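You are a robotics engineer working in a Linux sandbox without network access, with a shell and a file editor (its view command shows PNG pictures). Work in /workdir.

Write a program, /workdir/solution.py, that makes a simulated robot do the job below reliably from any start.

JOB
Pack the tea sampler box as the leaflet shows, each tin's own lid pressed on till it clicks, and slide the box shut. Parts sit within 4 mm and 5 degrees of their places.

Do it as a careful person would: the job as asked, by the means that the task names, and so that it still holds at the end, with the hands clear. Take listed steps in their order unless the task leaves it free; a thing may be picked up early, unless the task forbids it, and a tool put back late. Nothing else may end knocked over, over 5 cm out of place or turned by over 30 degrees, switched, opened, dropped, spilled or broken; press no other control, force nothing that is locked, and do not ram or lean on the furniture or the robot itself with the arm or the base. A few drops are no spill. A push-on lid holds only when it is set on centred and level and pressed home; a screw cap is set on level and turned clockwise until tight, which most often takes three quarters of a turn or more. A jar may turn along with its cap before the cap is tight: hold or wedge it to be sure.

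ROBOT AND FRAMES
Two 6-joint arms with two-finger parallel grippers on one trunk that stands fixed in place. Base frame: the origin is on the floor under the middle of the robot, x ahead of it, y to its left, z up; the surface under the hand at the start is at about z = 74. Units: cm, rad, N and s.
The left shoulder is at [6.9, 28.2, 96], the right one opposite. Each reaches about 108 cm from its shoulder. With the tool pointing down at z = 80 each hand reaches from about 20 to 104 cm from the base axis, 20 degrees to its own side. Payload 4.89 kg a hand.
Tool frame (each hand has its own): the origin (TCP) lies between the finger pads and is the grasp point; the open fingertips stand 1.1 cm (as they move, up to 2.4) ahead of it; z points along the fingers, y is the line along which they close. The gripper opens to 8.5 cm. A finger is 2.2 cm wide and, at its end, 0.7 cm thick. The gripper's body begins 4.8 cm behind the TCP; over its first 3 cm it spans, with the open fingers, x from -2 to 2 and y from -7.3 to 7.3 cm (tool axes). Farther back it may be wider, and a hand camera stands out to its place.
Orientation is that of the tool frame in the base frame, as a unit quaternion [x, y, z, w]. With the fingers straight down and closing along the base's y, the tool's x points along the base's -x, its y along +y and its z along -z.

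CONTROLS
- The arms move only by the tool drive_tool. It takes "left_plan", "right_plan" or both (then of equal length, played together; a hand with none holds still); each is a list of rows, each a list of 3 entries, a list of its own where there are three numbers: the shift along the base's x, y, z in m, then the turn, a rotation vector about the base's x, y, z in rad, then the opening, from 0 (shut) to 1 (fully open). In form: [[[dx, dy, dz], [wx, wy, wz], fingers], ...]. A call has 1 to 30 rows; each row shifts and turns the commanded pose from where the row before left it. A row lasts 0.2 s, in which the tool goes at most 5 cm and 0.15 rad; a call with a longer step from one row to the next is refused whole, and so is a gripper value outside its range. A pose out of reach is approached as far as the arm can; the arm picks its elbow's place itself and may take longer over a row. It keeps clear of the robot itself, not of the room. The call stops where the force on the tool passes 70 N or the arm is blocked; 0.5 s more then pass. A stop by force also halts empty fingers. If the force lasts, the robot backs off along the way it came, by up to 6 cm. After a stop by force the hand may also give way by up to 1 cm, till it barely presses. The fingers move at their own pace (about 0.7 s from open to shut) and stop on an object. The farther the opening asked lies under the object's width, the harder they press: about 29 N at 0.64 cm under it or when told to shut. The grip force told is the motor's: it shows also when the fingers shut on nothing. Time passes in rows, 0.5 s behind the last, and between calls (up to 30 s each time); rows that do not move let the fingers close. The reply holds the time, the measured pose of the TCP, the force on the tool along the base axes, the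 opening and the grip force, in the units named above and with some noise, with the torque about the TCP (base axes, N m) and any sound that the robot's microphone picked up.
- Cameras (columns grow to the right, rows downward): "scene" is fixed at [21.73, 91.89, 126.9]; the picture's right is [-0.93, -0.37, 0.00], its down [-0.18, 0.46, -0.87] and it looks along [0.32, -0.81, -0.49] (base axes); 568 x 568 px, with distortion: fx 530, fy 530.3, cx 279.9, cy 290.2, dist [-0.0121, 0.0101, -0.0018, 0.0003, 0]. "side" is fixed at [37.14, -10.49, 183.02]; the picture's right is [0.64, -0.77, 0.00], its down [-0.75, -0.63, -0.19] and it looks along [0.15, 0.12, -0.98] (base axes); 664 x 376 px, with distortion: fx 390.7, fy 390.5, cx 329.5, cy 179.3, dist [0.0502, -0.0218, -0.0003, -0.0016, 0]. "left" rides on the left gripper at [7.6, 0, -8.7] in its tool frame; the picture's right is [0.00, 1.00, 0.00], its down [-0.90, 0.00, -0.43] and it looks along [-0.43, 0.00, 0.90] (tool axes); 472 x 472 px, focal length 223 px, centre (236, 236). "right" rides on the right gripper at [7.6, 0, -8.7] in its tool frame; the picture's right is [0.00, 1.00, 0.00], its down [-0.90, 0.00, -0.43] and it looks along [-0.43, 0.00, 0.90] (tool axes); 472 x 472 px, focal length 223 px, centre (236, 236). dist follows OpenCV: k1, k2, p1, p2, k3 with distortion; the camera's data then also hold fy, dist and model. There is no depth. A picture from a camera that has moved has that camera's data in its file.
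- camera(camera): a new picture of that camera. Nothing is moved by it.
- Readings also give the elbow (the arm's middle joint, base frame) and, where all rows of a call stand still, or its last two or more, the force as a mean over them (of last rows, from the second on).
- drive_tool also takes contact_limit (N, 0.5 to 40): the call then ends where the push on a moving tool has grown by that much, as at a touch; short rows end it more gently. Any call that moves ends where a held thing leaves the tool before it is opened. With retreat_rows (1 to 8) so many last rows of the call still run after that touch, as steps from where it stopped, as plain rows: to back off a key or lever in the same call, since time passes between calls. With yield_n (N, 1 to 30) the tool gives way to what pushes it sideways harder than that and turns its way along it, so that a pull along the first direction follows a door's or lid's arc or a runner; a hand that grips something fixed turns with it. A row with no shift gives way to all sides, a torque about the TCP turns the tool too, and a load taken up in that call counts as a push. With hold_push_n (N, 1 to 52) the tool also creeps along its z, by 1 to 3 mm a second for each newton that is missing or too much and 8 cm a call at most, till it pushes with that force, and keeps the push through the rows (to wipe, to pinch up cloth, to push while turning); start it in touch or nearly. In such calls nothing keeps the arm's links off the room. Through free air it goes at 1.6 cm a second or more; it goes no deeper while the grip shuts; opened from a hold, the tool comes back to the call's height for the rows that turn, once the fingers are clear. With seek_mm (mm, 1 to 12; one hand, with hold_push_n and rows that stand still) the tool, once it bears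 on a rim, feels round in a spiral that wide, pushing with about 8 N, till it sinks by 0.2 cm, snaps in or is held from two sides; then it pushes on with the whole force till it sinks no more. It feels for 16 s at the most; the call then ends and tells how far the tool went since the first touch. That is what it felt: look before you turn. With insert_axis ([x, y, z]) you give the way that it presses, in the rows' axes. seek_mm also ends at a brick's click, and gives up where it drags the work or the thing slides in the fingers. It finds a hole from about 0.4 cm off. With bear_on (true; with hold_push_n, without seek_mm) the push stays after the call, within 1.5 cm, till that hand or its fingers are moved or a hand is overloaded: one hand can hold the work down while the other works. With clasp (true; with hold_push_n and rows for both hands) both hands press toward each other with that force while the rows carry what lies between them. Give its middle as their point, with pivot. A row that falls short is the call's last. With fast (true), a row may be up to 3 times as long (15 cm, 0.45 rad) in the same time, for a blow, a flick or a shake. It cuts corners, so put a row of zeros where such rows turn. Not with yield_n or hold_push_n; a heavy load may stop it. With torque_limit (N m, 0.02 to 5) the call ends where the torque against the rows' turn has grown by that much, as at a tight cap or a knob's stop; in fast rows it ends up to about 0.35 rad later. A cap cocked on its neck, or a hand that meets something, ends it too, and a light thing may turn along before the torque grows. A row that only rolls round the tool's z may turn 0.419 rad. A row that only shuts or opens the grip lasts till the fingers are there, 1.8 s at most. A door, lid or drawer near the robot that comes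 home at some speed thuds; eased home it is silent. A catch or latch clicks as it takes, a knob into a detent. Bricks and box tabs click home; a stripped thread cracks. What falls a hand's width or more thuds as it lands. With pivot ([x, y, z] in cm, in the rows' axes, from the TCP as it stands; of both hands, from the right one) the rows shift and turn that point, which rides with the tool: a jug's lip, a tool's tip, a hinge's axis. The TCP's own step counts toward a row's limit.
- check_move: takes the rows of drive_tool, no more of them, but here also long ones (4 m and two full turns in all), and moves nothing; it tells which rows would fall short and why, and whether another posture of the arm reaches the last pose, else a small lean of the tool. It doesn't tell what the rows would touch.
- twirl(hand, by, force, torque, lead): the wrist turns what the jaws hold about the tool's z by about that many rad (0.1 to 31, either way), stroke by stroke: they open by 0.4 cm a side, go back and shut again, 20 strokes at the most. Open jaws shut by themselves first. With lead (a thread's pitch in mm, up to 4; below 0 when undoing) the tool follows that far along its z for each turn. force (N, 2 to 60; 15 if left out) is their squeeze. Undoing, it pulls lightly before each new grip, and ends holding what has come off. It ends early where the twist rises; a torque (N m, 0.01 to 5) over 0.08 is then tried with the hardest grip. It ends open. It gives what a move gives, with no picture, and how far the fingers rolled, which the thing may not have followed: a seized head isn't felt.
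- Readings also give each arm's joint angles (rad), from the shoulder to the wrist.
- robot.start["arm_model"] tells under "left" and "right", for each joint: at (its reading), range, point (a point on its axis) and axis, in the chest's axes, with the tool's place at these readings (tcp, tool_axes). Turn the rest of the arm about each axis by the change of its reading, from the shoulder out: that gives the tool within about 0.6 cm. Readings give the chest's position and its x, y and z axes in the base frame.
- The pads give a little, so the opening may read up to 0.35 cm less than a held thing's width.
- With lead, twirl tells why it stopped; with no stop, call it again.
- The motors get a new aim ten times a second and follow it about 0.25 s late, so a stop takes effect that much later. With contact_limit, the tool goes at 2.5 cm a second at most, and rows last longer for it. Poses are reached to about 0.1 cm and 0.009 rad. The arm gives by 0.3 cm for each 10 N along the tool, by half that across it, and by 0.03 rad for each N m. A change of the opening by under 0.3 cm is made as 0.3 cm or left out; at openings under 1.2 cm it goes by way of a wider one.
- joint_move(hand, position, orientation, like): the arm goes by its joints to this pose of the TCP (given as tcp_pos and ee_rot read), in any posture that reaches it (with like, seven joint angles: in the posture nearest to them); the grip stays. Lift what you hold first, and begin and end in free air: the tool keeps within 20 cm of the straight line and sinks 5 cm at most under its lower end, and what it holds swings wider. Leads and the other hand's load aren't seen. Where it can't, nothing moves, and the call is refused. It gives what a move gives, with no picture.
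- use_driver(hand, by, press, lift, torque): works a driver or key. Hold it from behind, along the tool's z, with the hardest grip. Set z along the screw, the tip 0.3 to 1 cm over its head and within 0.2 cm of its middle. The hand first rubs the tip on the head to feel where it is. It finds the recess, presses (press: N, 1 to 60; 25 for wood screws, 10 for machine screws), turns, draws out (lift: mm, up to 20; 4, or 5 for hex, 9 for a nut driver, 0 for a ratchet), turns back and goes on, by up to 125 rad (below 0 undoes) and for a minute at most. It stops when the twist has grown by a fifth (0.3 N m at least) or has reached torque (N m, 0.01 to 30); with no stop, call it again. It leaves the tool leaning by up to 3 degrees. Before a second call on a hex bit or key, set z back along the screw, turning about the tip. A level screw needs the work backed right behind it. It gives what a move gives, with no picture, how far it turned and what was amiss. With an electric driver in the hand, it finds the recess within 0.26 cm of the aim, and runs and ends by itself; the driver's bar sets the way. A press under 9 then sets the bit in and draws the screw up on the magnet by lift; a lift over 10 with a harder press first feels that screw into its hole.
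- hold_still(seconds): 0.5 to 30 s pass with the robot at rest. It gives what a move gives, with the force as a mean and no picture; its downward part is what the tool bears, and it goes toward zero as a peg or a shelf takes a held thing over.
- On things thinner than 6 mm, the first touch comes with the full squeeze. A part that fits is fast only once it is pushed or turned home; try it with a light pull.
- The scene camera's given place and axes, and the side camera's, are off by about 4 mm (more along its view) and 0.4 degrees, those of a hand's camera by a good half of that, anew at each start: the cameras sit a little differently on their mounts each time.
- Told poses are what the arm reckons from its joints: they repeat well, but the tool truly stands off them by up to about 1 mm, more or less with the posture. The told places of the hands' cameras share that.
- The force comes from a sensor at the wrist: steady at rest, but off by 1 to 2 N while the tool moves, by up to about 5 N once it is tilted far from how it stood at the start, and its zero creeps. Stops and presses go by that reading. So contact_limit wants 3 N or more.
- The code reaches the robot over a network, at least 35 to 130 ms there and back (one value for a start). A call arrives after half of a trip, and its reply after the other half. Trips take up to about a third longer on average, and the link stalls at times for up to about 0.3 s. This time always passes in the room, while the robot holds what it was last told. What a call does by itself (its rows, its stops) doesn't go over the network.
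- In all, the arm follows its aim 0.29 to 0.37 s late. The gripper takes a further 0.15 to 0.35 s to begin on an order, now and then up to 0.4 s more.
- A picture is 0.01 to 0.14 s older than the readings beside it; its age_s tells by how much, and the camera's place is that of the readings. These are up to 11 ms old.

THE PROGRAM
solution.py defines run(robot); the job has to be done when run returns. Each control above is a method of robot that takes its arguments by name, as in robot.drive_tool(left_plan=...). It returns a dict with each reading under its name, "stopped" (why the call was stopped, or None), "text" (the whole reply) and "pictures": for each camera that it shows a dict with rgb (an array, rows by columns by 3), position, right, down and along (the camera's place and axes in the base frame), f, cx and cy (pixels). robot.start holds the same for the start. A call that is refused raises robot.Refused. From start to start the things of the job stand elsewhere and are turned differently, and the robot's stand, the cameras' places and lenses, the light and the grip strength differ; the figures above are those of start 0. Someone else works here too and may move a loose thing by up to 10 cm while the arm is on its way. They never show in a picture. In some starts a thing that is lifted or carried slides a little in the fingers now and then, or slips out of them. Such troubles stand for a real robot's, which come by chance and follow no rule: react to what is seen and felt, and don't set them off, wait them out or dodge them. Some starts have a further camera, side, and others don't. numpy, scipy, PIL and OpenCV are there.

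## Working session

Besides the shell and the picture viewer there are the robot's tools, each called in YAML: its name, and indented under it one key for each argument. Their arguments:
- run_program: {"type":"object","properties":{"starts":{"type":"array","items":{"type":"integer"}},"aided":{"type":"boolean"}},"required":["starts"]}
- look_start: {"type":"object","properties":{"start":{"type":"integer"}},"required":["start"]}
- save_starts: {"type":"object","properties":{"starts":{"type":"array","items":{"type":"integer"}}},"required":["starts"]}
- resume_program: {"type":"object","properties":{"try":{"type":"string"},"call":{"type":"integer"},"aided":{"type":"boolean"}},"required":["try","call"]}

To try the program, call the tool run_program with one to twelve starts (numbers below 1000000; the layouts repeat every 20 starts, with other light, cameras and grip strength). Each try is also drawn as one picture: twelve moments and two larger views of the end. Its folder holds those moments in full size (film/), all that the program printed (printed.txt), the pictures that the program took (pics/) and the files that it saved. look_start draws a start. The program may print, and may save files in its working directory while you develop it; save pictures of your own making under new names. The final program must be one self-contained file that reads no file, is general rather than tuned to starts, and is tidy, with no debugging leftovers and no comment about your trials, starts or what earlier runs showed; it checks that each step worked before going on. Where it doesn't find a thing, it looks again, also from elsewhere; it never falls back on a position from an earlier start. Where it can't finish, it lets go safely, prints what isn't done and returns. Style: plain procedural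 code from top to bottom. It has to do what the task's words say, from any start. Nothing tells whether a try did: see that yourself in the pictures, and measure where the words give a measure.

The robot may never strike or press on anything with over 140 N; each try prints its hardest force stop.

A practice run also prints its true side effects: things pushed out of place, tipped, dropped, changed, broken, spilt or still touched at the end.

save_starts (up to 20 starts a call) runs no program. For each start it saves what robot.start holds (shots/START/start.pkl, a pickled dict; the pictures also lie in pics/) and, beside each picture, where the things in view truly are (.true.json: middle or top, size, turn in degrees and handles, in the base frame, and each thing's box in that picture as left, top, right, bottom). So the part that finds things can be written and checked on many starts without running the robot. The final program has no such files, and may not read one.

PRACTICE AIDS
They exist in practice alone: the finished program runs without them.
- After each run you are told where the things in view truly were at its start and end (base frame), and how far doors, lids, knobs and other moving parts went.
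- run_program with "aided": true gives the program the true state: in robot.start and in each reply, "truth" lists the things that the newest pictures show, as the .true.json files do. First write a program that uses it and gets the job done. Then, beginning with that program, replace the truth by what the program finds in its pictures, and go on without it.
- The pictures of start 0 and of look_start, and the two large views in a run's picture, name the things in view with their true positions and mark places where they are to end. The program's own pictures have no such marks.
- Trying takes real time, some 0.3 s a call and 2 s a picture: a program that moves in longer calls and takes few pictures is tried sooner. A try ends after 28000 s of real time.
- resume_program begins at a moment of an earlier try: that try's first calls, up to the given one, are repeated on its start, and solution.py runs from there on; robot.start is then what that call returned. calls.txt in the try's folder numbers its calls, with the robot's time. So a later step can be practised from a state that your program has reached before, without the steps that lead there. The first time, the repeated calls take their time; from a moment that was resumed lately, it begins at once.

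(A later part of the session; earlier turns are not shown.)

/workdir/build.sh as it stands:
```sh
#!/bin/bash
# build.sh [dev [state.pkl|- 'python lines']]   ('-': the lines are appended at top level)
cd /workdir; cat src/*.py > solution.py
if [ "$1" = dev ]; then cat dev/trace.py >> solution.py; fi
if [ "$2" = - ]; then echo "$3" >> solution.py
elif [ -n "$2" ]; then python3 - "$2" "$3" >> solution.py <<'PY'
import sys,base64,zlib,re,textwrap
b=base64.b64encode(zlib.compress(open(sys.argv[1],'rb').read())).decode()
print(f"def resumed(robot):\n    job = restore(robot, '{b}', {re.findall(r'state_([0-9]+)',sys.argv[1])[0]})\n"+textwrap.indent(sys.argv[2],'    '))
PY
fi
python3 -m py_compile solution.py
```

```bash
cd /workdir; cat src/g_steps.py src/h_run.py
```

```text
# ---------------------------------------------------------------- putting in

def tool_for(job, grip, x=0.0, y=0.0, height=0.0, yaw=0.0):
    """The tool's pose with the held part above its seat, shifted along the box's axes and turned."""
    return job.box @ frame(x, y, height) @ grip.seat @ frame(yaw=yaw) @ inverse(grip.pose)


def height_of(job, grip):
    return tool_pose(job, grip.hand)[2, 3] - tool_for(job, grip)[2, 3]


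def measure_grip(job, grip, view):
    """Notes how the part has slid between the pads, if it has. The fingers hide most of the scoop."""
    thing, believed = PARTS[grip.name].seen, view.tool @ grip.pose
    slides = [inverse(grip.pose) @ frame(x, 0, z, pitch=pitch) @ grip.pose
              for x, z, pitch in product((0, -0.5, 0.5), (0, 0.5), (0, -7, 7))]
    pose, support = fit(job, [view], thing, believed, [0.3, 0.1, 0.3, 0.01, 0.04, 0.002], (5, 3, 1.5))
    if support < 0.8 and grip.name != "scoop":
        slid, better = fit_widely(job, [view], thing, believed, [0.3, 0.1, 0.3, 0.01, 0.06, 0.002], slides)
        if better < 0.45:
            raise Trouble(f"the {grip.name} is not held as it should be")
        pose = slid if better > support + 0.22 else pose
    x, _, z, _, pitch, _ = twist(believed, pose)
    if abs(x) < 0.3 and abs(z) < 0.33 and abs(pitch) < (0.033 if grip.name in DIVIDERS else 0.4 / thing.blocks.max()):
        pose = fit(job, [view], thing, believed, [0.2, 0, 0, 0, 0, 0], (4, 2.5, 1.5))[0]
    grip.pose = inverse(view.tool) @ pose


def check_kind(job, grip, view):
    """Makes sure by its colour that the held tin or cap is the one meant."""
    seen = tint(job, [view], view.tool @ grip.pose, TIN_HEIGHT - 0.5 if grip.name.endswith("tin") else CAP_HEIGHT)
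    misses = {name: mismatch(name, *seen) for name in (grip.name, *job.loose) if name[-3:] == grip.name[-3:]}
    if seen[1] == 1.0 and misses[grip.name] > min(misses.values()) + 0.5:
        raise Trouble(f"what the hand holds is not the {grip.name}")


def present(job, grip, box_is_sure):
    """Carries the held part to above its seat and measures it and the box there. Returns whether the box is where it
    was. From so near, the two edges of a wall look alike, so a jump is not believed if the box has just been found."""
    grip.seat, box = best_seat(job, grip.hand, grip.name, inverse(grip.pose))[0], job.box
    travel(job, grip.hand, tool_for(job, grip, height=CLEAR_HEIGHT - grip.seat[2, 3]))
    rest(job, grip.hand)
    view = take(job, grip.hand)
    measure_grip(job, grip, view)
    if grip.name in COLOURS:
        check_kind(job, grip, view)
    covers = [(view.tool @ grip.pose, PARTS[grip.name].seen)]
    return refind_box(job, [view], covers, 0.3 if box_is_sure else 0.04) and apart(box, job.box) < 0.45


def lower(job, grip, aims, height, slack, limit=5.0):
    """Lowers the part to this height above its seat; where it catches, it tries the next of the aims."""
    hand = grip.hand
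    for x, y in aims:
        if (x, y) != aims[0]:
            feel(job, hand, tool_for(job, grip, x, y, height_of(job, grip) + 0.25), step=0.2)
        if feel(job, hand, tool_for(job, grip, x, y, height), limit=limit, step=0.3) <= slack:
            return True
        play(job, hand, [raised(job.aim[hand], 0.25)])
    return False


def spiral(step, x=0.0, y=0.0):
    return [(x, y)] + [(x + a, y + b) for a, b, _ in circle(step, 0, 8)[[0, 4, 2, 6, 1, 5, 3, 7], :3]]


def insert_long_divider(job, grip):
    """Its end passes the box's end wall at a distance, then goes down between the ribs."""
    hand = grip.hand
    settle(job, hand, tool_for(job, grip, 0.25, 0, 6.0), 0.08)
    if feel(job, hand, tool_for(job, grip, 0.25, 0, 3.4)):
        return False
    settle(job, hand, tool_for(job, grip, 0, 0, 3.3))
    return lower(job, grip, spiral(0.1), -0.3, 1.2, 6.0)


def insert_short_divider(job, grip):
    """It passes between the box's rims askew, then turns square and goes down into its slots. If it wedges between the
    walls on the way, it is taken to hang tilted in the fingers, first one way, then the other."""
    hand = grip.hand
    settle(job, hand, tool_for(job, grip, 0, 0, 6.0, 18), 0.08)
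    if (feel(job, hand, tool_for(job, grip, 0, 0, 4.0, 18))
            or feel(job, hand, tool_for(job, grip, 0, 0, 4.0), limit=6.0)):
        return False
    settle(job, hand, tool_for(job, grip, 0, 0, 3.9))
    for pitch in (3.0, -6.0, 3.0):
        short = feel(job, hand, tool_for(job, grip, height=2.0), limit=6.0, step=0.3)
        if not short:
            break
        grip.pose = grip.pose @ frame(z=DIVIDER_HEIGHT / 2, pitch=pitch) @ frame(z=-DIVIDER_HEIGHT / 2)
        feel(job, hand, tool_for(job, grip, height=2.0 + short), limit=10.0)
    return lower(job, grip, spiral(0.1), -0.3, 1.2, 6.0) or lower(job, grip, [(0, 0)], -0.3, 1.2, 20.0)


def lowest(job, grip):
    """How near to its seat a tin or cap can be held before the fingertips meet the dividers."""
    tips = apply(tool_for(job, grip), (0, 0, tip_length(grip.width)))[2] - job.box[2, 3]
    return max(0.05, FLOOR + DIVIDER_HEIGHT + 0.15 - tips)


def insert_tin(job, grip):
    settle(job, grip.hand, tool_for(job, grip, height=RIM - FLOOR + 0.5), 0.08)
    return lower(job, grip, spiral(0.2), lowest(job, grip), 0.8, 4.0)


def insert_cap(job, grip):
    """It passes the box's rim above the middle of its cell, goes over the neck of its tin and takes the tin along to
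    that middle. If a finger keeps landing on the next cap, it is enough that this one has begun to go over the neck."""
    hand, height = grip.hand, max(0.4, lowest(job, grip))
    x, y = np.clip((job.packed[grip.name[:-3] + "tin"] - grip.seat)[:2, 3], -0.25, 0.25)
    settle(job, hand, tool_for(job, grip, x / 2, y / 2, RIM - CAP_SEAT + 0.4), 0.06)
    for aims, slack in ((spiral(0.17, x, y), max(0.15, 0.66 - height)), ([(x, y)], 0.79 - height)):
        if feel(job, hand, tool_for(job, grip, x / 2, y / 2, 1.3), tool_for(job, grip, x, y, 1.15), step=0.3):
            return False
        if lower(job, grip, aims, height, slack, 4.0):
            feel(job, hand, tool_for(job, grip, height=height_of(job, grip) + 0.03), step=0.1)
            feel(job, hand, tool_for(job, grip, height=height), step=0.1)
            return True
    return False


def insert_scoop(job, grip):
    """It goes down leaning a little away from the divider, which leaves the finger on that side room to open."""
    grip.seat = grip.seat @ frame(z=0.11, roll=-5.0)
    settle(job, grip.hand, tool_for(job, grip, 0.03, 0.08, 6.0), 0.06)
    return lower(job, grip, [(0.03, 0.08), (0.15, 0.08), (-0.1, 0.08), (0.1, 0.25), (0.1, -0.1)], 0.03, 0.8, 4.0)


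def awkwardness(job, hand, tool):
    return strain(hand, tool) - leaflet_gap(job, apply(tool, bulk(job, hand)))


def easier_tool(job, hand, tools):
    return min(tools, key=lambda tool: awkwardness(job, hand, tool))


def look_over(job, hand, name):
    """Measures the part that was just put in, from two sides."""
    part, yaw, is_lid = PARTS[name], heading(job.aim[hand]), name == "sliding lid"
    point = np.r_[apply(job.loose[name], part.middle)[:2], job.table[hand] + 4.5]
    tools = [viewpoint(point, 23 if is_lid else 19, yaw + turn, 18) for turn in (0, 80, -80)]
    views = [look(job, hand, tool) for tool in (tools[0], easier_tool(job, hand, tools[1:]))]
    refind_box(job, views, [(job.loose[name], part.seen)])
    seat = min(part.seats, key=lambda seat: abs(twist(job.box @ seat, job.loose[name])[5]))
    covers, along = [(job.box, FILLED_BOX)], 0.3 * (name not in DIVIDERS)
    spread = [along, 0.3, 0.1, 0.01, 0.01, 0.03 * (name not in COLOURS)]
    offsets = [frame(along), frame(-along), frame(y=0.4), frame(y=-0.4), frame(z=0.5)]
    offsets += [frame(x) for x in np.arange(0.8, 4, 0.5) if is_lid]
    thing, least = (SHUT_SLIDER, 0.72) if is_lid else (part.seen, 0.55)
    pose, support = fit_widely(job, views, thing, job.box @ seat, spread, offsets, covers)
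    if support < least:
        raise Trouble(f"the {name} is not seen in its place")
    job.loose[name] = pose


def in_place(job, name, leniency):
    part = PARTS[name]
    offsets = [inverse(job.box @ seat) @ job.loose[name] for seat in part.seats]
    errors = [(np.hypot(*(apply(offset, part.middle) - part.middle)[:2]), offset[2, 3], tilt_of(offset), yaw_of(offset))
              for offset in offsets]
    return (np.abs(errors) <= leniency * np.array(TOLERANCES[part.kind])).all(1).any()


def press_cap(job, name):
    """Presses a cap with the shut fingers until it clicks, or lies so low that it must have clicked already."""
    hand, height = job.worker, CAP_SEAT + CAP_HEIGHT + tip_length(0)
    home = tool_at(*job.loose[name][:2, 3], job.table[hand] + height, heading(job.aim[hand]))
    set_fingers(job, hand, 0.0)
    travel(job, hand, raised(home, 1.6))
    high = feel(job, hand, raised(home, -0.5), step=0.25) - 0.5
    job.clicked = False
    for limit in (35.0, 40.0) if -0.3 < high < 0.65 else ():
        feel(job, hand, raised(home, -1.8), limit=limit, step=0.2)
        if job.clicked:
            break
        play(job, hand, [raised(home, 0.4), raised(home, 0.8)])
        high = feel(job, hand, raised(home, -0.5), step=0.15) - 0.5
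    play(job, hand, route(job, hand, [raised(home, 5.0)], 1.5))
    if not job.clicked and not -0.3 < high < 0.07:
        raise Trouble(f"the {name} does not click on")


def scoop_needs_sliding(job, name):
    """Whether the scoop lies upright in its compartment, where the fingers can't take it, but not quite in place."""
    offset = inverse(job.box @ PARTS[name].seats[0]) @ job.loose[name]
    x, y, z = offset[:3, 3]
    upright = abs(x) < 1.3 and abs(y) < 1.5 and z < 0.3 and tilt_of(offset) < 6 and abs(yaw_of(offset)) < 20
    aside = np.hypot(x, y) > 0.2 or abs(yaw_of(offset)) > 2.5
    return name == "scoop" and upright and aside and job.nudged.count(name) < 3


def slide_scoop(job, name):
    """Spreads the fingertips inside its bowl and slides it home. The hand leans away from the box's end wall."""
    hand, seat = job.worker, job.box @ PARTS[name].seats[0]
    holds = [frame(2.55, 0, 1.45, roll=6.0) @ tool_at(0, 0, tip_length(0), yaw) for yaw in (0, 180)]
    hold = min(holds, key=lambda hold: awkwardness(job, hand, seat @ hold))
    start = frame(*job.loose[name][:2, 3], seat[2, 3], yaw_of(job.loose[name])) @ hold
    job.fingers[hand] = 0.0
    job.nudged.append(name)
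    travel(job, hand, backed(start, 5.0))
    settle(job, hand, backed(start, 1.2))
    if feel(job, hand, start, step=0.2) < 0.15:
        set_fingers(job, hand, 1.0)
        feel(job, hand, seat @ hold, limit=8.0, step=0.1)
        set_fingers(job, hand, 0.0)
        job.loose[name] = seat
    play(job, hand, route(job, hand, [backed(job.aim[hand], 5.0)], 1.5))
    look_over(job, hand, name)


# ---------------------------------------------------------------- a tin that has fallen into a cell

def lift_lying_tin(job, name, wall):
    """The tin lies with an end towards a wall, whose frame faces inwards. It is pushed up that wall at its other end,
    so that it falls back far enough for a finger; then it is taken by its ends and laid on the table."""
    hand = hand_for(job, job.loose[name])
    turns = [tool_at(0, 0, 0, yaw) for yaw in (90, -90)]
    turn = min(turns, key=lambda turn: awkwardness(job, hand, job.box @ wall @ turn))

    def tool(x, z):
        return job.box @ wall @ frame(x, 0, z + tip_length(job.fingers[hand])) @ turn

    job.fingers[hand] = 0.0
    job.nudged.append(name)
    travel(job, hand, tool(6.2, 8.0))
    feel(job, hand, tool(6.2, 4.6))
    feel(job, hand, tool(4.4, 4.6), tool(4.2, 5.1), tool(4.0, 6.1), limit=10.0, step=0.15)
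    move(job, hand, tool(5.8, 6.1), tool(5.8, 9.0), step=0.5)
    follow_box(job, hand)
    job.fingers[hand] = 4.4
    travel(job, hand, tool(3.8, 8.0))
    feel(job, hand, tool(3.8, 5.4), tool(3.4, 5.4), limit=8.0, step=0.2)
    short = feel(job, hand, tool(3.45, 4.3), limit=6.0, step=0.2)
    job.loose[name] = job.box @ wall @ frame(1.35, 0, 2.9, pitch=90)
    job.lost.add(name)
    if short < 0.45 and abs(set_fingers(job, hand, TIN_HEIGHT - 0.8) - TIN_HEIGHT) < 0.3:
        play(job, hand, [frame(*(job.box @ wall)[:3, 0] * -0.15) @ job.aim[hand]])
        note_grip(job, hand, name, inverse(job.aim[hand]) @ job.loose[name])
    feel(job, hand, raised(job.aim[hand], 5.0), limit=10.0)
    free_hands(job)


def wall_at_lying_tin(job, name):
    """If a tin lies in a cell with an end towards a wall of the box: a frame on that wall, facing inwards."""
    pose = inverse(job.box) @ job.loose[name]
    x, y, z = apply(pose, (0, 0, TIN_HEIGHT / 2))
    in_cell = -10.9 < x < SHORT_SEATS[-1] and abs(y) < 5.6 and z < 3.4
    if PARTS[name].kind == "tin" and in_cell and job.nudged.count(name) < 6:
        if abs(pose[1, 2]) > 0.8:
            return frame(x, 5.6 * np.sign(y), 0, -90 * np.sign(y))
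        if abs(pose[0, 2]) > 0.8 and x < SHORT_SEATS[0]:
            return frame(-10.9, y)
    return None


# ---------------------------------------------------------------- the sliding lid

def lid_at(box, nose, height=0.0, dip=0.0):
    """The lid's pose with its nose so far along the box and above the ledge, dipping by so many degrees."""
    return box @ frame(nose, 0, LEDGE + height, pitch=-dip) @ frame(LID_HALF)


def along_box(job, distance, pose):
    return frame(*(distance * job.box[:3, 0])) @ pose


def back_box(job, helper):
    """Sets the fingers against the box's closed end."""
    job.fingers[helper] = 3.0
    stop = easier_tool(job, helper, [job.box @ tool_at(-BOX_END - 1.15, 0, 5.0, yaw) for yaw in (0, 180)])
    travel(job, helper, raised(along_box(job, -1.2, stop), 2.0))
    feel(job, helper, along_box(job, -1.2, stop), stop, limit=3.0)


def leave_box(job, helper):
    move(job, helper, along_box(job, -1.2, job.aim[helper]), step=1.0)
    park(job, helper)


def push_home(job, hand, name, home):
    """Pushes the lid till it stops. Home is the tool's pose with the lid shut."""
    short = feel(job, hand, along_box(job, -0.9, home), limit=10.0) - 0.9
    job.loose[name] = job.box @ frame(LID_SEAT + short, 0, LEDGE)
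    job.box = job.box @ frame(min(short, 0.0))
    play(job, hand, [along_box(job, 0.6, job.aim[hand])])


def insert_lid(job, grip):
    """One hand slides the lid in, nose first; the other watches how it lies and then backs the box."""
    hand, helper = grip.hand, OTHER[grip.hand]

    def tool(*place):
        return lid_at(job.box, *place) @ inverse(grip.pose)

    travel(job, hand, tool(BOX_END + 1.0, CLEAR_HEIGHT - LEDGE))
    job.fingers[helper], mouth = FULL_OPENING, apply(job.box, (BOX_END, 0, RIM))
    sides = [viewpoint(mouth, 19, yaw_of(job.box) + turn, 25) for turn in (65, -65)]
    poses = easier_tool(job, helper, sides), viewpoint(mouth, 19, yaw_of(job.box), 25)
    views = [look(job, helper, pose) for pose in poses]
    held = tool_pose(job, hand) @ grip.pose
    droops = [frame(11, pitch=pitch, roll=roll) @ frame(-11) for pitch in (0, -2, -4) for roll in (0, -5, 5)]
    lid, support = fit_widely(job, views, SLIDER, held, [0.15, 0.3, 0.3, 0.03, 0.03, 0.01], droops)
    if support < 0.55:
        raise Trouble("the sliding lid is not held as it should be")
    if not refind_box(job, views, [(lid, SLIDER)]):
        follow_box(job, helper)
        park(job, helper)
        return False
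    grip.pose = inverse(tool_pose(job, hand)) @ lid

    back_box(job, helper)
    settle(job, hand, tool(BOX_END + 0.6, 0.5, 1.0))
    onto_ledge = tool(11.25, 0.5, 1.0), tool(11.25, -0.1, 1.0), tool(9.5, -0.1, 1.0)
    entered = not (feel(job, hand, *onto_ledge, limit=8.0, step=0.25)
                   or feel(job, hand, tool(7.0, 0.05), tool(-3.0, 0.05), limit=10.0, step=0.5))
    if entered:
        job.grips[hand] = None
        slack = (set_fingers(job, hand, grip.width + 1.2) - grip.width) / 2
        push_home(job, hand, grip.name, tool(LID_SEAT - LID_HALF - slack, 0.05))
    else:
        level = tool_pose(job, hand)[2, 3] - tool(0.0)[2, 3]
        play(job, hand, route(job, hand, [tool(BOX_END + 1.0, level)], 0.5))
    leave_box(job, helper)
    return entered


def lid_in_grooves(job, name):
    """Whether the lid is so far in that lifting it would lift the box."""
    pose = inverse(job.box) @ job.loose[name]
    x, y, z = apply(pose, (-LID_HALF, 0, 0))
    lined_up = abs(y) < 0.7 and abs(z - LEDGE) < 0.7 and tilt_of(pose) < 8 and abs(yaw_of(pose)) < 5
    return name == "sliding lid" and lined_up and abs(x) < BOX_END + 0.5


def push_lid(job, name):
    """Pushes it the rest of its way with the shut fingers."""
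    hand, height = hand_for(job, job.box @ frame(30.0)), LEDGE + 0.5 + tip_length(0)
    x, _, z = apply(inverse(job.box) @ job.loose[name], (LID_HALF, 0, 0))
    home = easier_tool(job, hand, [job.box @ tool_at(BOX_END + 1.3, 0, height, yaw) for yaw in (90, -90)])
    start = along_box(job, x - BOX_END + 1.5, raised(home, min(z - LEDGE, 0.0)))
    job.fingers[hand] = 0.0
    travel(job, hand, raised(start, 5.0))
    back_box(job, OTHER[hand])
    feel(job, hand, start, along_box(job, 1.4, home), limit=10.0)
    push_home(job, hand, name, home)
    leave_box(job, OTHER[hand])
    look_over(job, hand, name)


def turn_for_lid(job):
    """By how much the box has to be turned for a hand to bring the lid to it past the leaflet."""
    def lid_room(turn):
        lid = lid_at(job.box @ frame(yaw=turn), BOX_END + 1.0)
        tools = [lid @ hold for hold in PARTS["sliding lid"].holds]
        rooms = [leaflet_gap(job, apply(tool, hand_shape(2.0).edges[:, :3])) for hand, tool in product(HANDS, tools)
                 if within_reach(hand, tool) and tool[0, 3] > WORK_AREA[0] + 4]
        return min(max(rooms, default=0.0), leaflet_gap(job, apply(lid, SLIDER.edges[:, :3])))

    def swing_room(turn):
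        others = [(pose, thing) for pose, thing in things(job) if pose is not job.box and not over_box(job, pose)]
        walls = rectangle(-BOX_END, BOX_END, 6.4, 0.2)[:, :3]
        return gap(np.vstack([apply(job.box @ frame(yaw=part), walls) for part in np.linspace(0, turn, 12)]), others)

    if lid_room(0) > 0.6:
        return 0
    turns = [turn for turn in range(-130, 131, 5) if lid_room(turn) > 2.5]
    return min(turns, key=lambda turn: abs(turn) + 100 * max(0.0, 0.7 - swing_room(turn)), default=0)


def make_room_for_lid(job):
    """Where the lid could not get in, drags the box round its middle by the wall at its open end."""
    for _ in range(4):
        turn = turn_for_lid(job)
        if not turn:
            return
        hand = hand_for(job, job.box @ frame(yaw=turn / 2) @ frame(30.0))
        parts = np.linspace(0, turn, abs(turn) // 2 + 2)
        hold = min((tool_at(BOX_END - 0.4, 0, 3.4 + tip_length(0.8), yaw) for yaw in (90, -90)),
                   key=lambda hold: max(strain(hand, job.box @ frame(yaw=part) @ hold) for part in parts))
        job.fingers[hand] = 2.0
        travel(job, hand, raised(job.box @ hold, 3.0))
        if feel(job, hand, job.box @ hold) < 0.5 and set_fingers(job, hand, 0.0) > 0.4:
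            play(job, hand, [job.box @ frame(yaw=part) @ hold for part in parts], contact_limit=25.0)
            job.box = job.box @ frame(yaw=wrap(heading(job.aim[hand]) - heading(job.box @ hold)))
        let_go(job, hand, 1.2)
        follow_box(job, hand)


# ---------------------------------------------------------------- the job

INSERTS = {"long": insert_long_divider, "short": insert_short_divider, "tin": insert_tin, "cap": insert_cap,
           "scoop": insert_scoop, "lid": insert_lid}


def put_in(job, grip):
    kind = PARTS[grip.name].kind
    for count in range(4):
        if (kind == "lid" or present(job, grip, count > 0)) and INSERTS[kind](job, grip):
            let_go(job, grip.hand, RELEASES[kind])
            look_over(job, grip.hand, grip.name)
            return
        if kind != "lid":
            follow_box(job, grip.hand)
    raise Trouble(f"the {grip.name} does not go in")


def pack(job, name):
    """Brings one part to its seat. If it slips, is moved or ends up askew, it is looked for and taken again."""
    for count in range(12):
        if name in job.lost:
            relocate(job, name)
        try:
            if scoop_needs_sliding(job, name):
                slide_scoop(job, name)
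            elif in_place(job, name, 1.0 if count < 3 else 1.33):
                if PARTS[name].kind == "cap":
                    press_cap(job, name)
                job.packed[name] = inverse(job.box) @ job.loose.pop(name)
                return
            elif lid_in_grooves(job, name):
                push_lid(job, name)
            elif (wall := wall_at_lying_tin(job, name)) is not None:
                lift_lying_tin(job, name, wall)
            elif grip := fetch(job, name):
                put_in(job, grip)
        except Trouble as trouble:
            print(f"Trying again: {trouble}.")
            job.lost.add(name)
            attempt(job, free_hands)
    raise Trouble(f"cannot pack the {name}")


def attempt(job, step, *details):
    """Does a step whose failure must not end the job."""
    try:
        step(job, *details)
    except (Trouble, job.robot.Refused) as trouble:
        print(f"Going on although {trouble}.")


def begin(robot):
    """What is known about the robot and the table. A part is loose, held or packed; a loose one may be lost."""
    job = SimpleNamespace(robot=robot, now=robot.start, clicked=False, worker=HANDS[1], grey={},
                          fingers=dict.fromkeys(HANDS, FULL_OPENING), grips=dict.fromkeys(HANDS),
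                          misses={hand: [] for hand in HANDS}, nudged=[],
                          table=dict.fromkeys(HANDS, 74.0), ground=None, box=None, rack=None, leaflet=None,
                          loose=dict.fromkeys(ORDER), lost=set(ORDER), packed={})
    job.aim = {hand: tool_pose(job, hand) for hand in HANDS}
    job.told_mount = {hand: inverse(job.aim[hand]) @ camera_pose(robot.start["pictures"][hand]) for hand in HANDS}
    job.mount = dict(job.told_mount)
    return job


def run(robot):
    job = begin(robot)
    try:
        survey(job, [0.0, -6.0, 5.0])
        mark_out_table(job)
        for hand in HANDS:
            calibrate(job, hand)
        for name in ORDER:
            if name in (ORDER[0], ORDER[-1]):
                make_room_for_lid(job)
            pack(job, name)
    except Exception as trouble:
        print(f"Giving up: {trouble}.")
        attempt(job, free_hands)
    for hand in HANDS:
        attempt(job, park, hand)
    missing = [name for name in ORDER if name not in job.packed]
    print("Not packed: " + ", ".join(missing) + "." if missing else "The box is packed and shut.")
```

```bash
cd /workdir; cp solution.py solution_clean_v2.py; ./build.sh dev; cat dev/offs.py; cat dev/chk.py; cat dev/ends.py
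```

```text
import glob,re,sys,numpy as np,collections
D=collections.defaultdict(list)
for f in sorted(glob.glob('runs/*/log.txt')):
    n=int(f.split('/')[1][:3])
    if n<int(sys.argv[1]): continue
    s=open(f).read()
    if 'insert_lid' not in s or '#0 ' not in s: continue
    last={}
    for l in s.split('\n'):
        if ' TRUE ' in l:
            for m in re.finditer(r'([a-z][a-z0-9 .\-]+?) \((-?[0-9.]+) (-?[0-9.]+) z([0-9.]+) t([0-9.]+)( y-?[0-9]+)?\)',l.split(' TRUE ')[1]):
                last[m.group(1).strip()]=(float(m.group(2)),float(m.group(3)),float(m.group(4)),float(m.group(6)[2:]) if m.group(6) else 0,f.split('/')[1])
    for k,v in last.items(): D[k].append(v)
for k,v in D.items():
    a=np.array([x[:4] for x in v]); r=np.hypot(a[:,0],a[:,1]); ok=r<1
    w=np.argsort(-r*ok)[:3]
    print(f"{k:18s} n{ok.sum()} mean {a[ok,:2].mean(0).round(2)} sd {a[ok,:2].std(0).round(2)} yawsd {a[ok,3].std():.1f} worst", [(v[i][4],v[i][0],v[i][1]) for i in w])
# rows: start, box x y yaw, long x y, 3 shorts, 6 tins (roo mint hib blue fen cac), scoop x y yaw, lid x y
import sys,numpy as np
G=[(-1.7,0),(6.3,0),(.5,0),(-5.3,0),(-8.2,2.9),(-2.4,2.9),(3.4,2.9),(-8.2,-2.9),(-2.4,-2.9),(3.4,-2.9),(9.2,0),(.2,0)]
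N='long s3 s2 s1 roo mint hib blue fen cac scoop lid'.split()
for l in sys.stdin:
    v=list(map(float,l.split()))
    if not v: continue
    s,bx,by,yaw=v[:4]; sy=v[26]; p=np.array(v[4:26]+v[27:]).reshape(-1,2)
    z=((p[:,0]-bx)+1j*(p[:,1]-by))*np.exp(-1j*np.radians(yaw)); d=np.abs(z-np.array(G)@[1,1j])
    print(int(s),'worst',N[d.argmax()],round(d.max(),2),'scoop yaw',sy-yaw)
import sys,glob,cv2,numpy as np
ims=[]
for d in sorted(glob.glob('runs/%s_*'%sys.argv[1])):
    f=sorted(glob.glob(d+'/pics/*.png'),key=lambda s:int(s.split('/')[-1].split('_')[0]))[-1]
    im=cv2.imread(f)[40:360,76:396].copy(); cv2.putText(im,d.split('start')[1],(4,18),0,.6,(0,255,255),2); ims.append(im)
while len(ims)%4: ims.append(ims[0]*0)
cv2.imwrite('v/a.png',np.vstack([np.hstack(ims[i:i+4]) for i in range(0,len(ims),4)]))
```

run_program:
  starts: [238,239,229,230,231,232]
  aided: true

```text
start 238: the program ran to its end; ended at 1265 s after 757 calls; force stops 0; side effects: none; picture: runs/068_start238/film.png
truly, at the start (base frame, cm): sampler box middle [57.3, -5.9, 77.1], turned 91.0 degrees; long divider middle [49.4, -35.4, 76.4], turned -90.0 degrees; short divider middle [37.4, -35.4, 76.4], turned -90.0 degrees; short divider middle [41.4, -35.4, 76.4], turned -90.0 degrees; short divider middle [45.4, -35.4, 76.4], turned -90.0 degrees; rooibos tin middle [49.5, 19.6, 75.9], turned -74.0 degrees; mint tin middle [83.7, 20.5, 75.9], turned 1.0 degrees; hibiscus tin middle [52.9, 38.5, 75.9], turned -84.0 degrees; blue pea tin middle [69.6, 4.5, 75.9], turned 114.0 degrees; fennel tin middle [37.4, 16.6, 75.9], turned -173.0 degrees; cacao tin middle [61.3, 18.1, 75.9], turned 163.0 degrees; caddy scoop middle [63.7, -26.2, 74.9], turned 81.0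 degrees; sliding lid middle [39.5, -13.9, 74.9], turned 83.0 degrees; rooibos lid middle [54.5, 10.6, 74.6], turned -103.0 degrees; mint lid middle [35.5, 3.0, 74.6], turned -169.0 degrees; hibiscus lid middle [60.2, 28.5, 74.6], turned -106.0 degrees
truly, at the end (base frame, cm): sampler box middle [57.2, -6.1, 77.1], turned 91.0 degrees; long divider middle [57.2, -7.8, 76.4], turned 91.0 degrees; short divider middle [57.0, 0.2, 76.4], turned 1.0 degrees; short divider middle [57.1, -5.6, 76.4], turned 1.0 degrees; short divider middle [57.3, -11.4, 76.4], turned 1.0 degrees; rooibos tin middle [54.3, -14.5, 76.5], turned -2.0 degrees; mint tin middle [54.4, -8.5, 76.5], turned 12.0 degrees; hibiscus tin middle [54.3, -2.7, 76.5], turned -81.0 degrees; blue pea tin middle [60.2, -14.3, 76.5], turned 75.0 degrees; fennel tin middle [60.2, -8.4, 76.5], turned -170.0 degrees; cacao tin middle [60.1, -2.7, 76.5], turned 164.0 degrees; caddy scoop middle [57.1, 3.3, 75.5], turned 93.0 degrees; sliding lid middle [57.3, -5.9, 80.1], turned 91.0 degrees; rooibos lid middle [54.3, -14.5, 78.2], turned 28.0 degrees; mint lid middle [54.4, -8.5, 78.2], turned -78.0 degrees; hibiscus lid middle [54.3, -2.7, 78.2], turned 123.0 degrees
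Trying again: the fingers missed the rooibos tin.
Trying again: the mint tin slipped out of the fingers.
Trying again: the hibiscus cap slipped out of the fingers.
Trying again: the scoop slipped out of the fingers.
The box is packed and shut.
calls 757 clock 1265.0
off:

start 239: the program ran to its end; ended at 1052 s after 624 calls; force stops 0; side effects: none; picture: runs/068_start239/film.png
truly, at the start (base frame, cm): sampler box middle [67.3, 0.5, 77.1], turned -83.0 degrees; long divider middle [59.5, -27.4, 76.4], turned -115.0 degrees; short divider middle [48.7, -22.1, 76.4], turned -115.0 degrees; short divider middle [52.3, -23.9, 76.4], turned -115.0 degrees; short divider middle [55.9, -25.6, 76.4], turned -115.0 degrees; rooibos tin middle [67.0, 27.3, 75.9], turned 12.0 degrees; mint tin middle [57.6, 28.5, 75.9], turned 58.0 degrees; hibiscus tin middle [54.0, 50.9, 75.9], turned -13.0 degrees; blue pea tin middle [69.1, 34.3, 75.9], turned -100.0 degrees; fennel tin middle [85.0, 21.1, 75.9], turned 57.0 degrees; cacao tin middle [48.4, 18.9, 75.9], turned -12.0 degrees; caddy scoop middle [70.8, -29.4, 74.9], turned -144.0 degrees; sliding lid middle [46.1, 0.1, 74.9], turned -97.0 degrees; rooibos lid middle [40.9, 45.2, 74.6], turned -68.0 degrees; mint lid middle [57.6, 40.2, 74.6], turned 113.0 degrees; hibiscus lid middle [45.5, 26.5, 74.6], turned 58.0 degrees
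truly, at the end (base frame, cm): sampler box middle [67.1, 1.0, 77.1], turned -83.0 degrees; long divider middle [67.0, 2.7, 76.4], turned -83.0 degrees; short divider middle [67.9, -5.3, 76.4], turned -173.0 degrees; short divider middle [67.2, 0.5, 76.4], turned -173.0 degrees; short divider middle [66.5, 6.2, 76.4], turned -173.0 degrees; rooibos tin middle [69.1, 9.6, 76.5], turned 59.0 degrees; mint tin middle [69.8, 3.7, 76.5], turned 68.0 degrees; hibiscus tin middle [70.5, -2.1, 76.5], turned -3.0 degrees; blue pea tin middle [63.4, 8.7, 76.5], turned -135.0 degrees; fennel tin middle [64.0, 3.2, 76.5], turned 68.0 degrees; cacao tin middle [64.8, -2.8, 76.5], turned -3.0 degrees; caddy scoop middle [68.3, -8.3, 75.5], turned -83.0 degrees; sliding lid middle [67.2, 0.8, 80.1], turned -83.0 degrees; rooibos lid middle [69.1, 9.6, 78.2], turned -19.0 degrees; mint lid middle [69.8, 3.7, 78.2], turned 116.0 degrees; hibiscus lid middle [70.5, -2.1, 78.2], turned 64.0 degrees
Trying again: the fingers missed the blue pea cap.
Trying again: the sliding lid slipped out of the fingers.
The box is packed and shut.
calls 624 clock 1051.8
off:

start 229: the program ran to its end; ended at 793 s after 524 calls; force stops 0; side effects: none; picture: runs/068_start229/film.png
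truly, at the start (base frame, cm): sampler box middle [73.2, 6.8, 77.1], turned -94.0 degrees; long divider middle [61.3, -21.7, 76.4], turned -55.0 degrees; short divider middle [51.5, -28.5, 76.4], turned -55.0 degrees; short divider middle [54.8, -26.2, 76.4], turned -55.0 degrees; short divider middle [58.0, -23.9, 76.4], turned -55.0 degrees; rooibos tin middle [56.8, 54.7, 75.9], turned 166.0 degrees; mint tin middle [70.2, 41.5, 75.9], turned 99.0 degrees; hibiscus tin middle [87.8, 38.8, 75.9], turned -84.0 degrees; blue pea tin middle [53.2, 41.8, 75.9], turned 38.0 degrees; fennel tin middle [90.5, 28.5, 75.9], turned -176.0 degrees; cacao tin middle [62.8, 24.6, 75.9], turned 91.0 degrees; caddy scoop middle [77.0, -13.7, 74.9], turned -141.0 degrees; sliding lid middle [55.4, 4.5, 74.9], turned -100.0 degrees; rooibos lid middle [68.2, 50.1, 74.6], turned 2.0 degrees; mint lid middle [53.8, 25.6, 74.6], turned 85.0 degrees; hibiscus lid middle [52.6, 33.5, 74.6], turned -88.0 degrees
truly, at the end (base frame, cm): sampler box middle [73.3, 7.2, 77.1], turned -93.0 degrees; long divider middle [73.4, 9.0, 76.4], turned -93.0 degrees; short divider middle [73.0, 1.0, 76.4], turned -3.0 degrees; short divider middle [73.3, 6.8, 76.4], turned -3.0 degrees; short divider middle [73.6, 12.5, 76.4], turned -3.0 degrees; rooibos tin middle [76.7, 15.1, 76.5], turned -151.0 degrees; mint tin middle [76.4, 9.5, 76.5], turned 95.0 degrees; hibiscus tin middle [76.1, 3.7, 76.5], turned -86.0 degrees; blue pea tin middle [71.1, 15.6, 76.5], turned -7.0 degrees; fennel tin middle [70.6, 9.7, 76.5], turned -176.0 degrees; cacao tin middle [70.3, 4.0, 76.5], turned 89.0 degrees; caddy scoop middle [72.8, -1.9, 75.5], turned -94.0 degrees; sliding lid middle [73.3, 7.1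, 80.1], turned -93.0 degrees; rooibos lid middle [76.7, 15.1, 78.2], turned 42.0 degrees; mint lid middle [76.4, 9.5, 78.2], turned 171.0 degrees; hibiscus lid middle [76.1, 3.7, 78.2], turned -91.0 degrees
The box is packed and shut.
calls 524 clock 792.9
off: blutin 0.27

start 230: the program ran to its end; ended at 1463 s after 909 calls; force stops 0; side effects: none; picture: runs/068_start230/film.png
truly, at the start (base frame, cm): sampler box middle [61.7, 3.1, 77.1], turned 88.0 degrees; long divider middle [60.6, -21.4, 76.4], turned -106.0 degrees; short divider middle [49.1, -18.0, 76.4], turned -106.0 degrees; short divider middle [52.9, -19.1, 76.4], turned -106.0 degrees; short divider middle [56.8, -20.2, 76.4], turned -106.0 degrees; rooibos tin middle [64.1, 41.8, 75.9], turned 73.0 degrees; mint tin middle [75.2, 27.0, 75.9], turned 165.0 degrees; hibiscus tin middle [76.4, 35.0, 75.9], turned -151.0 degrees; blue pea tin middle [76.0, 8.1, 75.9], turned -87.0 degrees; fennel tin middle [59.6, 51.8, 75.9], turned 138.0 degrees; cacao tin middle [72.3, 43.2, 75.9], turned -110.0 degrees; caddy scoop middle [44.4, -33.4, 74.9], turned -52.0 degrees; sliding lid middle [45.4, 4.0, 74.9], turned -90.0 degrees; rooibos lid middle [58.5, 21.7, 74.6], turned 53.0 degrees; mint lid middle [46.2, 22.6, 74.6], turned 93.0 degrees; hibiscus lid middle [52.5, 30.5, 74.6], turned 166.0 degrees
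truly, at the end (base frame, cm): sampler box middle [61.7, 3.0, 77.1], turned 88.0 degrees; long divider middle [61.6, 1.2, 76.4], turned 88.0 degrees; short divider middle [62.0, 9.3, 76.4], turned 178.0 degrees; short divider middle [61.7, 3.4, 76.4], turned 178.0 degrees; short divider middle [61.5, -2.4, 76.4], turned 178.0 degrees; rooibos tin middle [58.6, -5.2, 76.5], turned 114.0 degrees; mint tin middle [58.8, 0.5, 76.5], turned 165.0 degrees; hibiscus tin middle [59.1, 6.4, 76.5], turned -154.0 degrees; blue pea tin middle [64.3, -5.5, 76.5], turned -131.0 degrees; fennel tin middle [64.6, 0.3, 76.5], turned 133.0 degrees; cacao tin middle [64.8, 6.2, 76.5], turned -113.0 degrees; caddy scoop middle [62.0, 11.7, 75.5], turned 89.0 degrees; sliding lid middle [45.4, 4.0, 74.9], turned -90.0 degrees; rooibos lid middle [58.6, -5.2, 78.2], turned -175.0 degrees; mint lid middle [58.8, 0.5, 78.2], turned 92.0 degrees; hibiscus lid middle [59.1, 6.4, 78.2], turned 163.0 degrees
Trying again: the fingers missed the scoop.
Trying again: the fingers missed the scoop.
Trying again: the fingers missed the scoop.
Trying again: the fingers missed the scoop.
Trying again: the fingers missed the scoop.
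Trying again: the fingers missed the scoop.
Trying again: the fingers missed the scoop.
Trying again: the fingers missed the scoop.
Giving up: cannot pack the scoop.
Not packed: scoop, sliding lid.
calls 909 clock 1462.6
off: cadoop 0.49

start 231: the program ran to its end; ended at 931 s after 597 calls; force stops 0; side effects: none; picture: runs/068_start231/film.png
truly, at the start (base frame, cm): sampler box middle [61.8, -6.8, 77.1], turned -88.0 degrees; long divider middle [54.4, -36.4, 76.4], turned -64.0 degrees; short divider middle [43.6, -41.6, 76.4], turned -64.0 degrees; short divider middle [47.2, -39.8, 76.4], turned -64.0 degrees; short divider middle [50.8, -38.1, 76.4], turned -64.0 degrees; rooibos tin middle [73.0, 6.2, 75.9], turned -162.0 degrees; mint tin middle [63.3, 9.9, 75.9], turned -34.0 degrees; hibiscus tin middle [77.7, 29.4, 75.9], turned -57.0 degrees; blue pea tin middle [58.8, 25.1, 75.9], turned -143.0 degrees; fennel tin middle [82.3, 17.2, 75.9], turned 146.0 degrees; cacao tin middle [67.2, 38.8, 75.9], turned 144.0 degrees; caddy scoop middle [65.9, -26.6, 74.9], turned 100.0 degrees; sliding lid middle [43.4, -14.5, 74.9], turned -88.0 degrees; rooibos lid middle [54.2, 34.0, 74.6], turned 136.0 degrees; mint lid middle [41.5, 37.5, 74.6], turned 149.0 degrees; hibiscus lid middle [37.8, 11.7, 74.6], turned -124.0 degrees
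truly, at the end (base frame, cm): sampler box middle [61.8, -6.1, 77.1], turned -88.0 degrees; long divider middle [61.7, -4.4, 76.4], turned -88.0 degrees; short divider middle [61.9, -12.4, 76.4], turned 2.0 degrees; short divider middle [61.7, -6.6, 76.4], turned 2.0 degrees; short divider middle [61.6, -0.8, 76.4], turned 2.0 degrees; rooibos tin middle [64.5, 2.2, 76.5], turned -118.0 degrees; mint tin middle [64.6, -3.6, 76.5], turned 59.0 degrees; hibiscus tin middle [64.9, -9.6, 76.5], turned -56.0 degrees; blue pea tin middle [58.7, 2.1, 76.5], turned 177.0 degrees; fennel tin middle [58.9, -3.7, 76.5], turned 137.0 degrees; cacao tin middle [59.0, -9.7, 76.5], turned 146.0 degrees; caddy scoop middle [62.0, -15.4, 75.5], turned -89.0 degrees; sliding lid middle [61.8, -6.3, 80.1], turned -88.0 degrees; rooibos lid middle [64.5, 2.2, 78.2], turned 179.0 degrees; mint lid middle [64.6, -3.6, 78.2], turned 153.0 degrees; hibiscus lid middle [64.9, -9.6, 78.2], turned -123.0 degrees
Trying again: the fingers missed the fennel tin.
The box is packed and shut.
calls 597 clock 931.0
off:

start 232: the program ran to its end; ended at 819 s after 502 calls; force stops 0; side effects: none; picture: runs/068_start232/film.png
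truly, at the start (base frame, cm): sampler box middle [61.4, 1.6, 77.1], turned -81.0 degrees; long divider middle [55.5, -33.1, 76.4], turned -89.0 degrees; short divider middle [43.5, -33.2, 76.4], turned -89.0 degrees; short divider middle [47.5, -33.2, 76.4], turned -89.0 degrees; short divider middle [51.5, -33.1, 76.4], turned -89.0 degrees; rooibos tin middle [55.1, 31.1, 75.9], turned -16.0 degrees; mint tin middle [83.1, 25.0, 75.9], turned -95.0 degrees; hibiscus tin middle [75.5, 11.0, 75.9], turned -105.0 degrees; blue pea tin middle [65.3, 21.5, 75.9], turned 73.0 degrees; fennel tin middle [53.3, 22.3, 75.9], turned 177.0 degrees; cacao tin middle [65.8, 31.1, 75.9], turned -125.0 degrees; caddy scoop middle [66.4, -25.5, 74.9], turned -23.0 degrees; sliding lid middle [44.6, -11.4, 74.9], turned -85.0 degrees; rooibos lid middle [50.5, 40.4, 74.6], turned 118.0 degrees; mint lid middle [46.2, 9.1, 74.6], turned -109.0 degrees; hibiscus lid middle [40.6, 36.8, 74.6], turned 177.0 degrees
truly, at the end (base frame, cm): sampler box middle [61.4, 2.1, 77.1], turned -80.0 degrees; long divider middle [61.1, 3.8, 76.4], turned -80.0 degrees; short divider middle [62.5, -4.0, 76.4], turned 10.0 degrees; short divider middle [61.4, 1.7, 76.4], turned 10.0 degrees; short divider middle [60.4, 7.3, 76.4], turned 10.0 degrees; rooibos tin middle [62.9, 10.6, 76.5], turned 38.0 degrees; mint tin middle [63.8, 5.2, 76.5], turned -88.0 degrees; hibiscus tin middle [64.8, -0.7, 76.5], turned -94.0 degrees; blue pea tin middle [57.2, 9.7, 76.5], turned 41.0 degrees; fennel tin middle [58.2, 3.9, 76.5], turned -174.0 degrees; cacao tin middle [59.1, -1.8, 76.5], turned -116.0 degrees; caddy scoop middle [63.0, -6.9, 75.5], turned -80.0 degrees; sliding lid middle [61.3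, 2.0, 80.1], turned -80.0 degrees; rooibos lid middle [62.9, 10.6, 78.2], turned 171.0 degrees; mint lid middle [63.8, 5.2, 78.2], turned -99.0 degrees; hibiscus lid middle [64.8, -0.7, 78.2], turned -173.0 degrees
The box is packed and shut.
calls 502 clock 819.0
off:
```

```bash
cd /workdir; d=runs/068_start230; ls $d | head -40; grep -n -i "scoop" $d/log.txt | cut -c1-260 | head -70
```

```text
calls.txt
film
film.png
find_570.pkl
find_627.pkl
find_680.pkl
find_739.pkl
find_796.pkl
find_849.pkl
find_904.pkl
fits.pkl
log.txt
pics
printed.txt
solution.py
state_0.pkl
state_123.pkl
state_147.pkl
state_170.pkl
state_189.pkl
state_210.pkl
state_230.pkl
state_250.pkl
state_271.pkl
state_302.pkl
state_331.pkl
state_358.pkl
state_386.pkl
state_417.pkl
state_449.pkl
state_52.pkl
state_520.pkl
state_574.pkl
state_630.pkl
state_686.pkl
state_746.pkl
state_75.pkl
state_796.pkl
state_799.pkl
state_849.pkl
326:#449 t=704 pack ['scoop']
327:  #452 spot SCOOP 0.87 [0.13 0.02 0.   0.   0.   0.43]
331:  #462 measure_grip SCOOP 0.88 [-0.07 -0.06  0.44  0.33 -0.67  0.02]
334:  #470 TRUE caddy scoop (0.20 0.13 z1.5 t0 y0)
336:  #473 look_over SCOOP 0.71 [-0.21  0.14  0.04 -0.15 -0.01  0.67]
340:  #483 TRUE mint tin (-0.20 -0.09 z2.5 t0); caddy scoop (-0.20 0.11 z1.5 t0 y0); mint lid (-0.20 -0.09 z4.2 t0)
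342:  #486 look_over SCOOP 0.70 [-0.17 -0.21  0.06 -0.23  0.09  0.96]
345:  #499 TRUE caddy scoop (-0.40 0.11 z1.5 t0 y0)
347:  #502 look_over SCOOP 0.73 [-0.1  -0.37 -0.01 -0.15 -0.07  0.66]
351:  #516 look_over SCOOP 0.79 [-0.07 -0.54 -0.01 -0.07  0.03  0.8 ]
353:  #520 TROUBLE in fetch: the fingers missed the scoop
354:#520 t=818 relocate ['scoop']
356:  box [61.63  2.95 73.99] 87.7 lost {'scoop'}
360:  #574 TROUBLE in fetch: the fingers missed the scoop
361:#574 t=906 relocate ['scoop']
363:  box [61.63  2.94 73.99] 87.7 lost {'scoop'}
367:  #630 TROUBLE in fetch: the fingers missed the scoop
368:#630 t=997 relocate ['scoop']
370:  box [61.62  2.93 73.99] 87.7 lost {'scoop'}
375:  #686 TROUBLE in fetch: the fingers missed the scoop
376:#686 t=1089 relocate ['scoop']
378:  box [61.62  2.94 73.99] 87.7 lost {'scoop'}
383:  #746 TROUBLE in fetch: the fingers missed the scoop
384:#746 t=1189 relocate ['scoop']
386:  box [61.62  2.94 73.99] 87.7 lost {'scoop'}
391:#796 t=1252 fetch_askew ['scoop']
393:  #799 TROUBLE in fetch_askew: the fingers missed the scoop
394:#799 t=1274 relocate ['scoop']
396:  box [61.62  2.94 73.99] 87.7 lost {'scoop'}
401:#849 t=1334 fetch_askew ['scoop']
403:  #854 TROUBLE in fetch_askew: the fingers missed the scoop
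404:#854 t=1363 relocate ['scoop']
406:  box [61.64  2.93 73.99] 87.7 lost {'scoop'}
411:#904 t=1425 fetch_askew ['scoop']
413:  #908 TROUBLE in fetch_askew: the fingers missed the scoop
414:  #908 TROUBLE in pack: cannot pack the scoop
```

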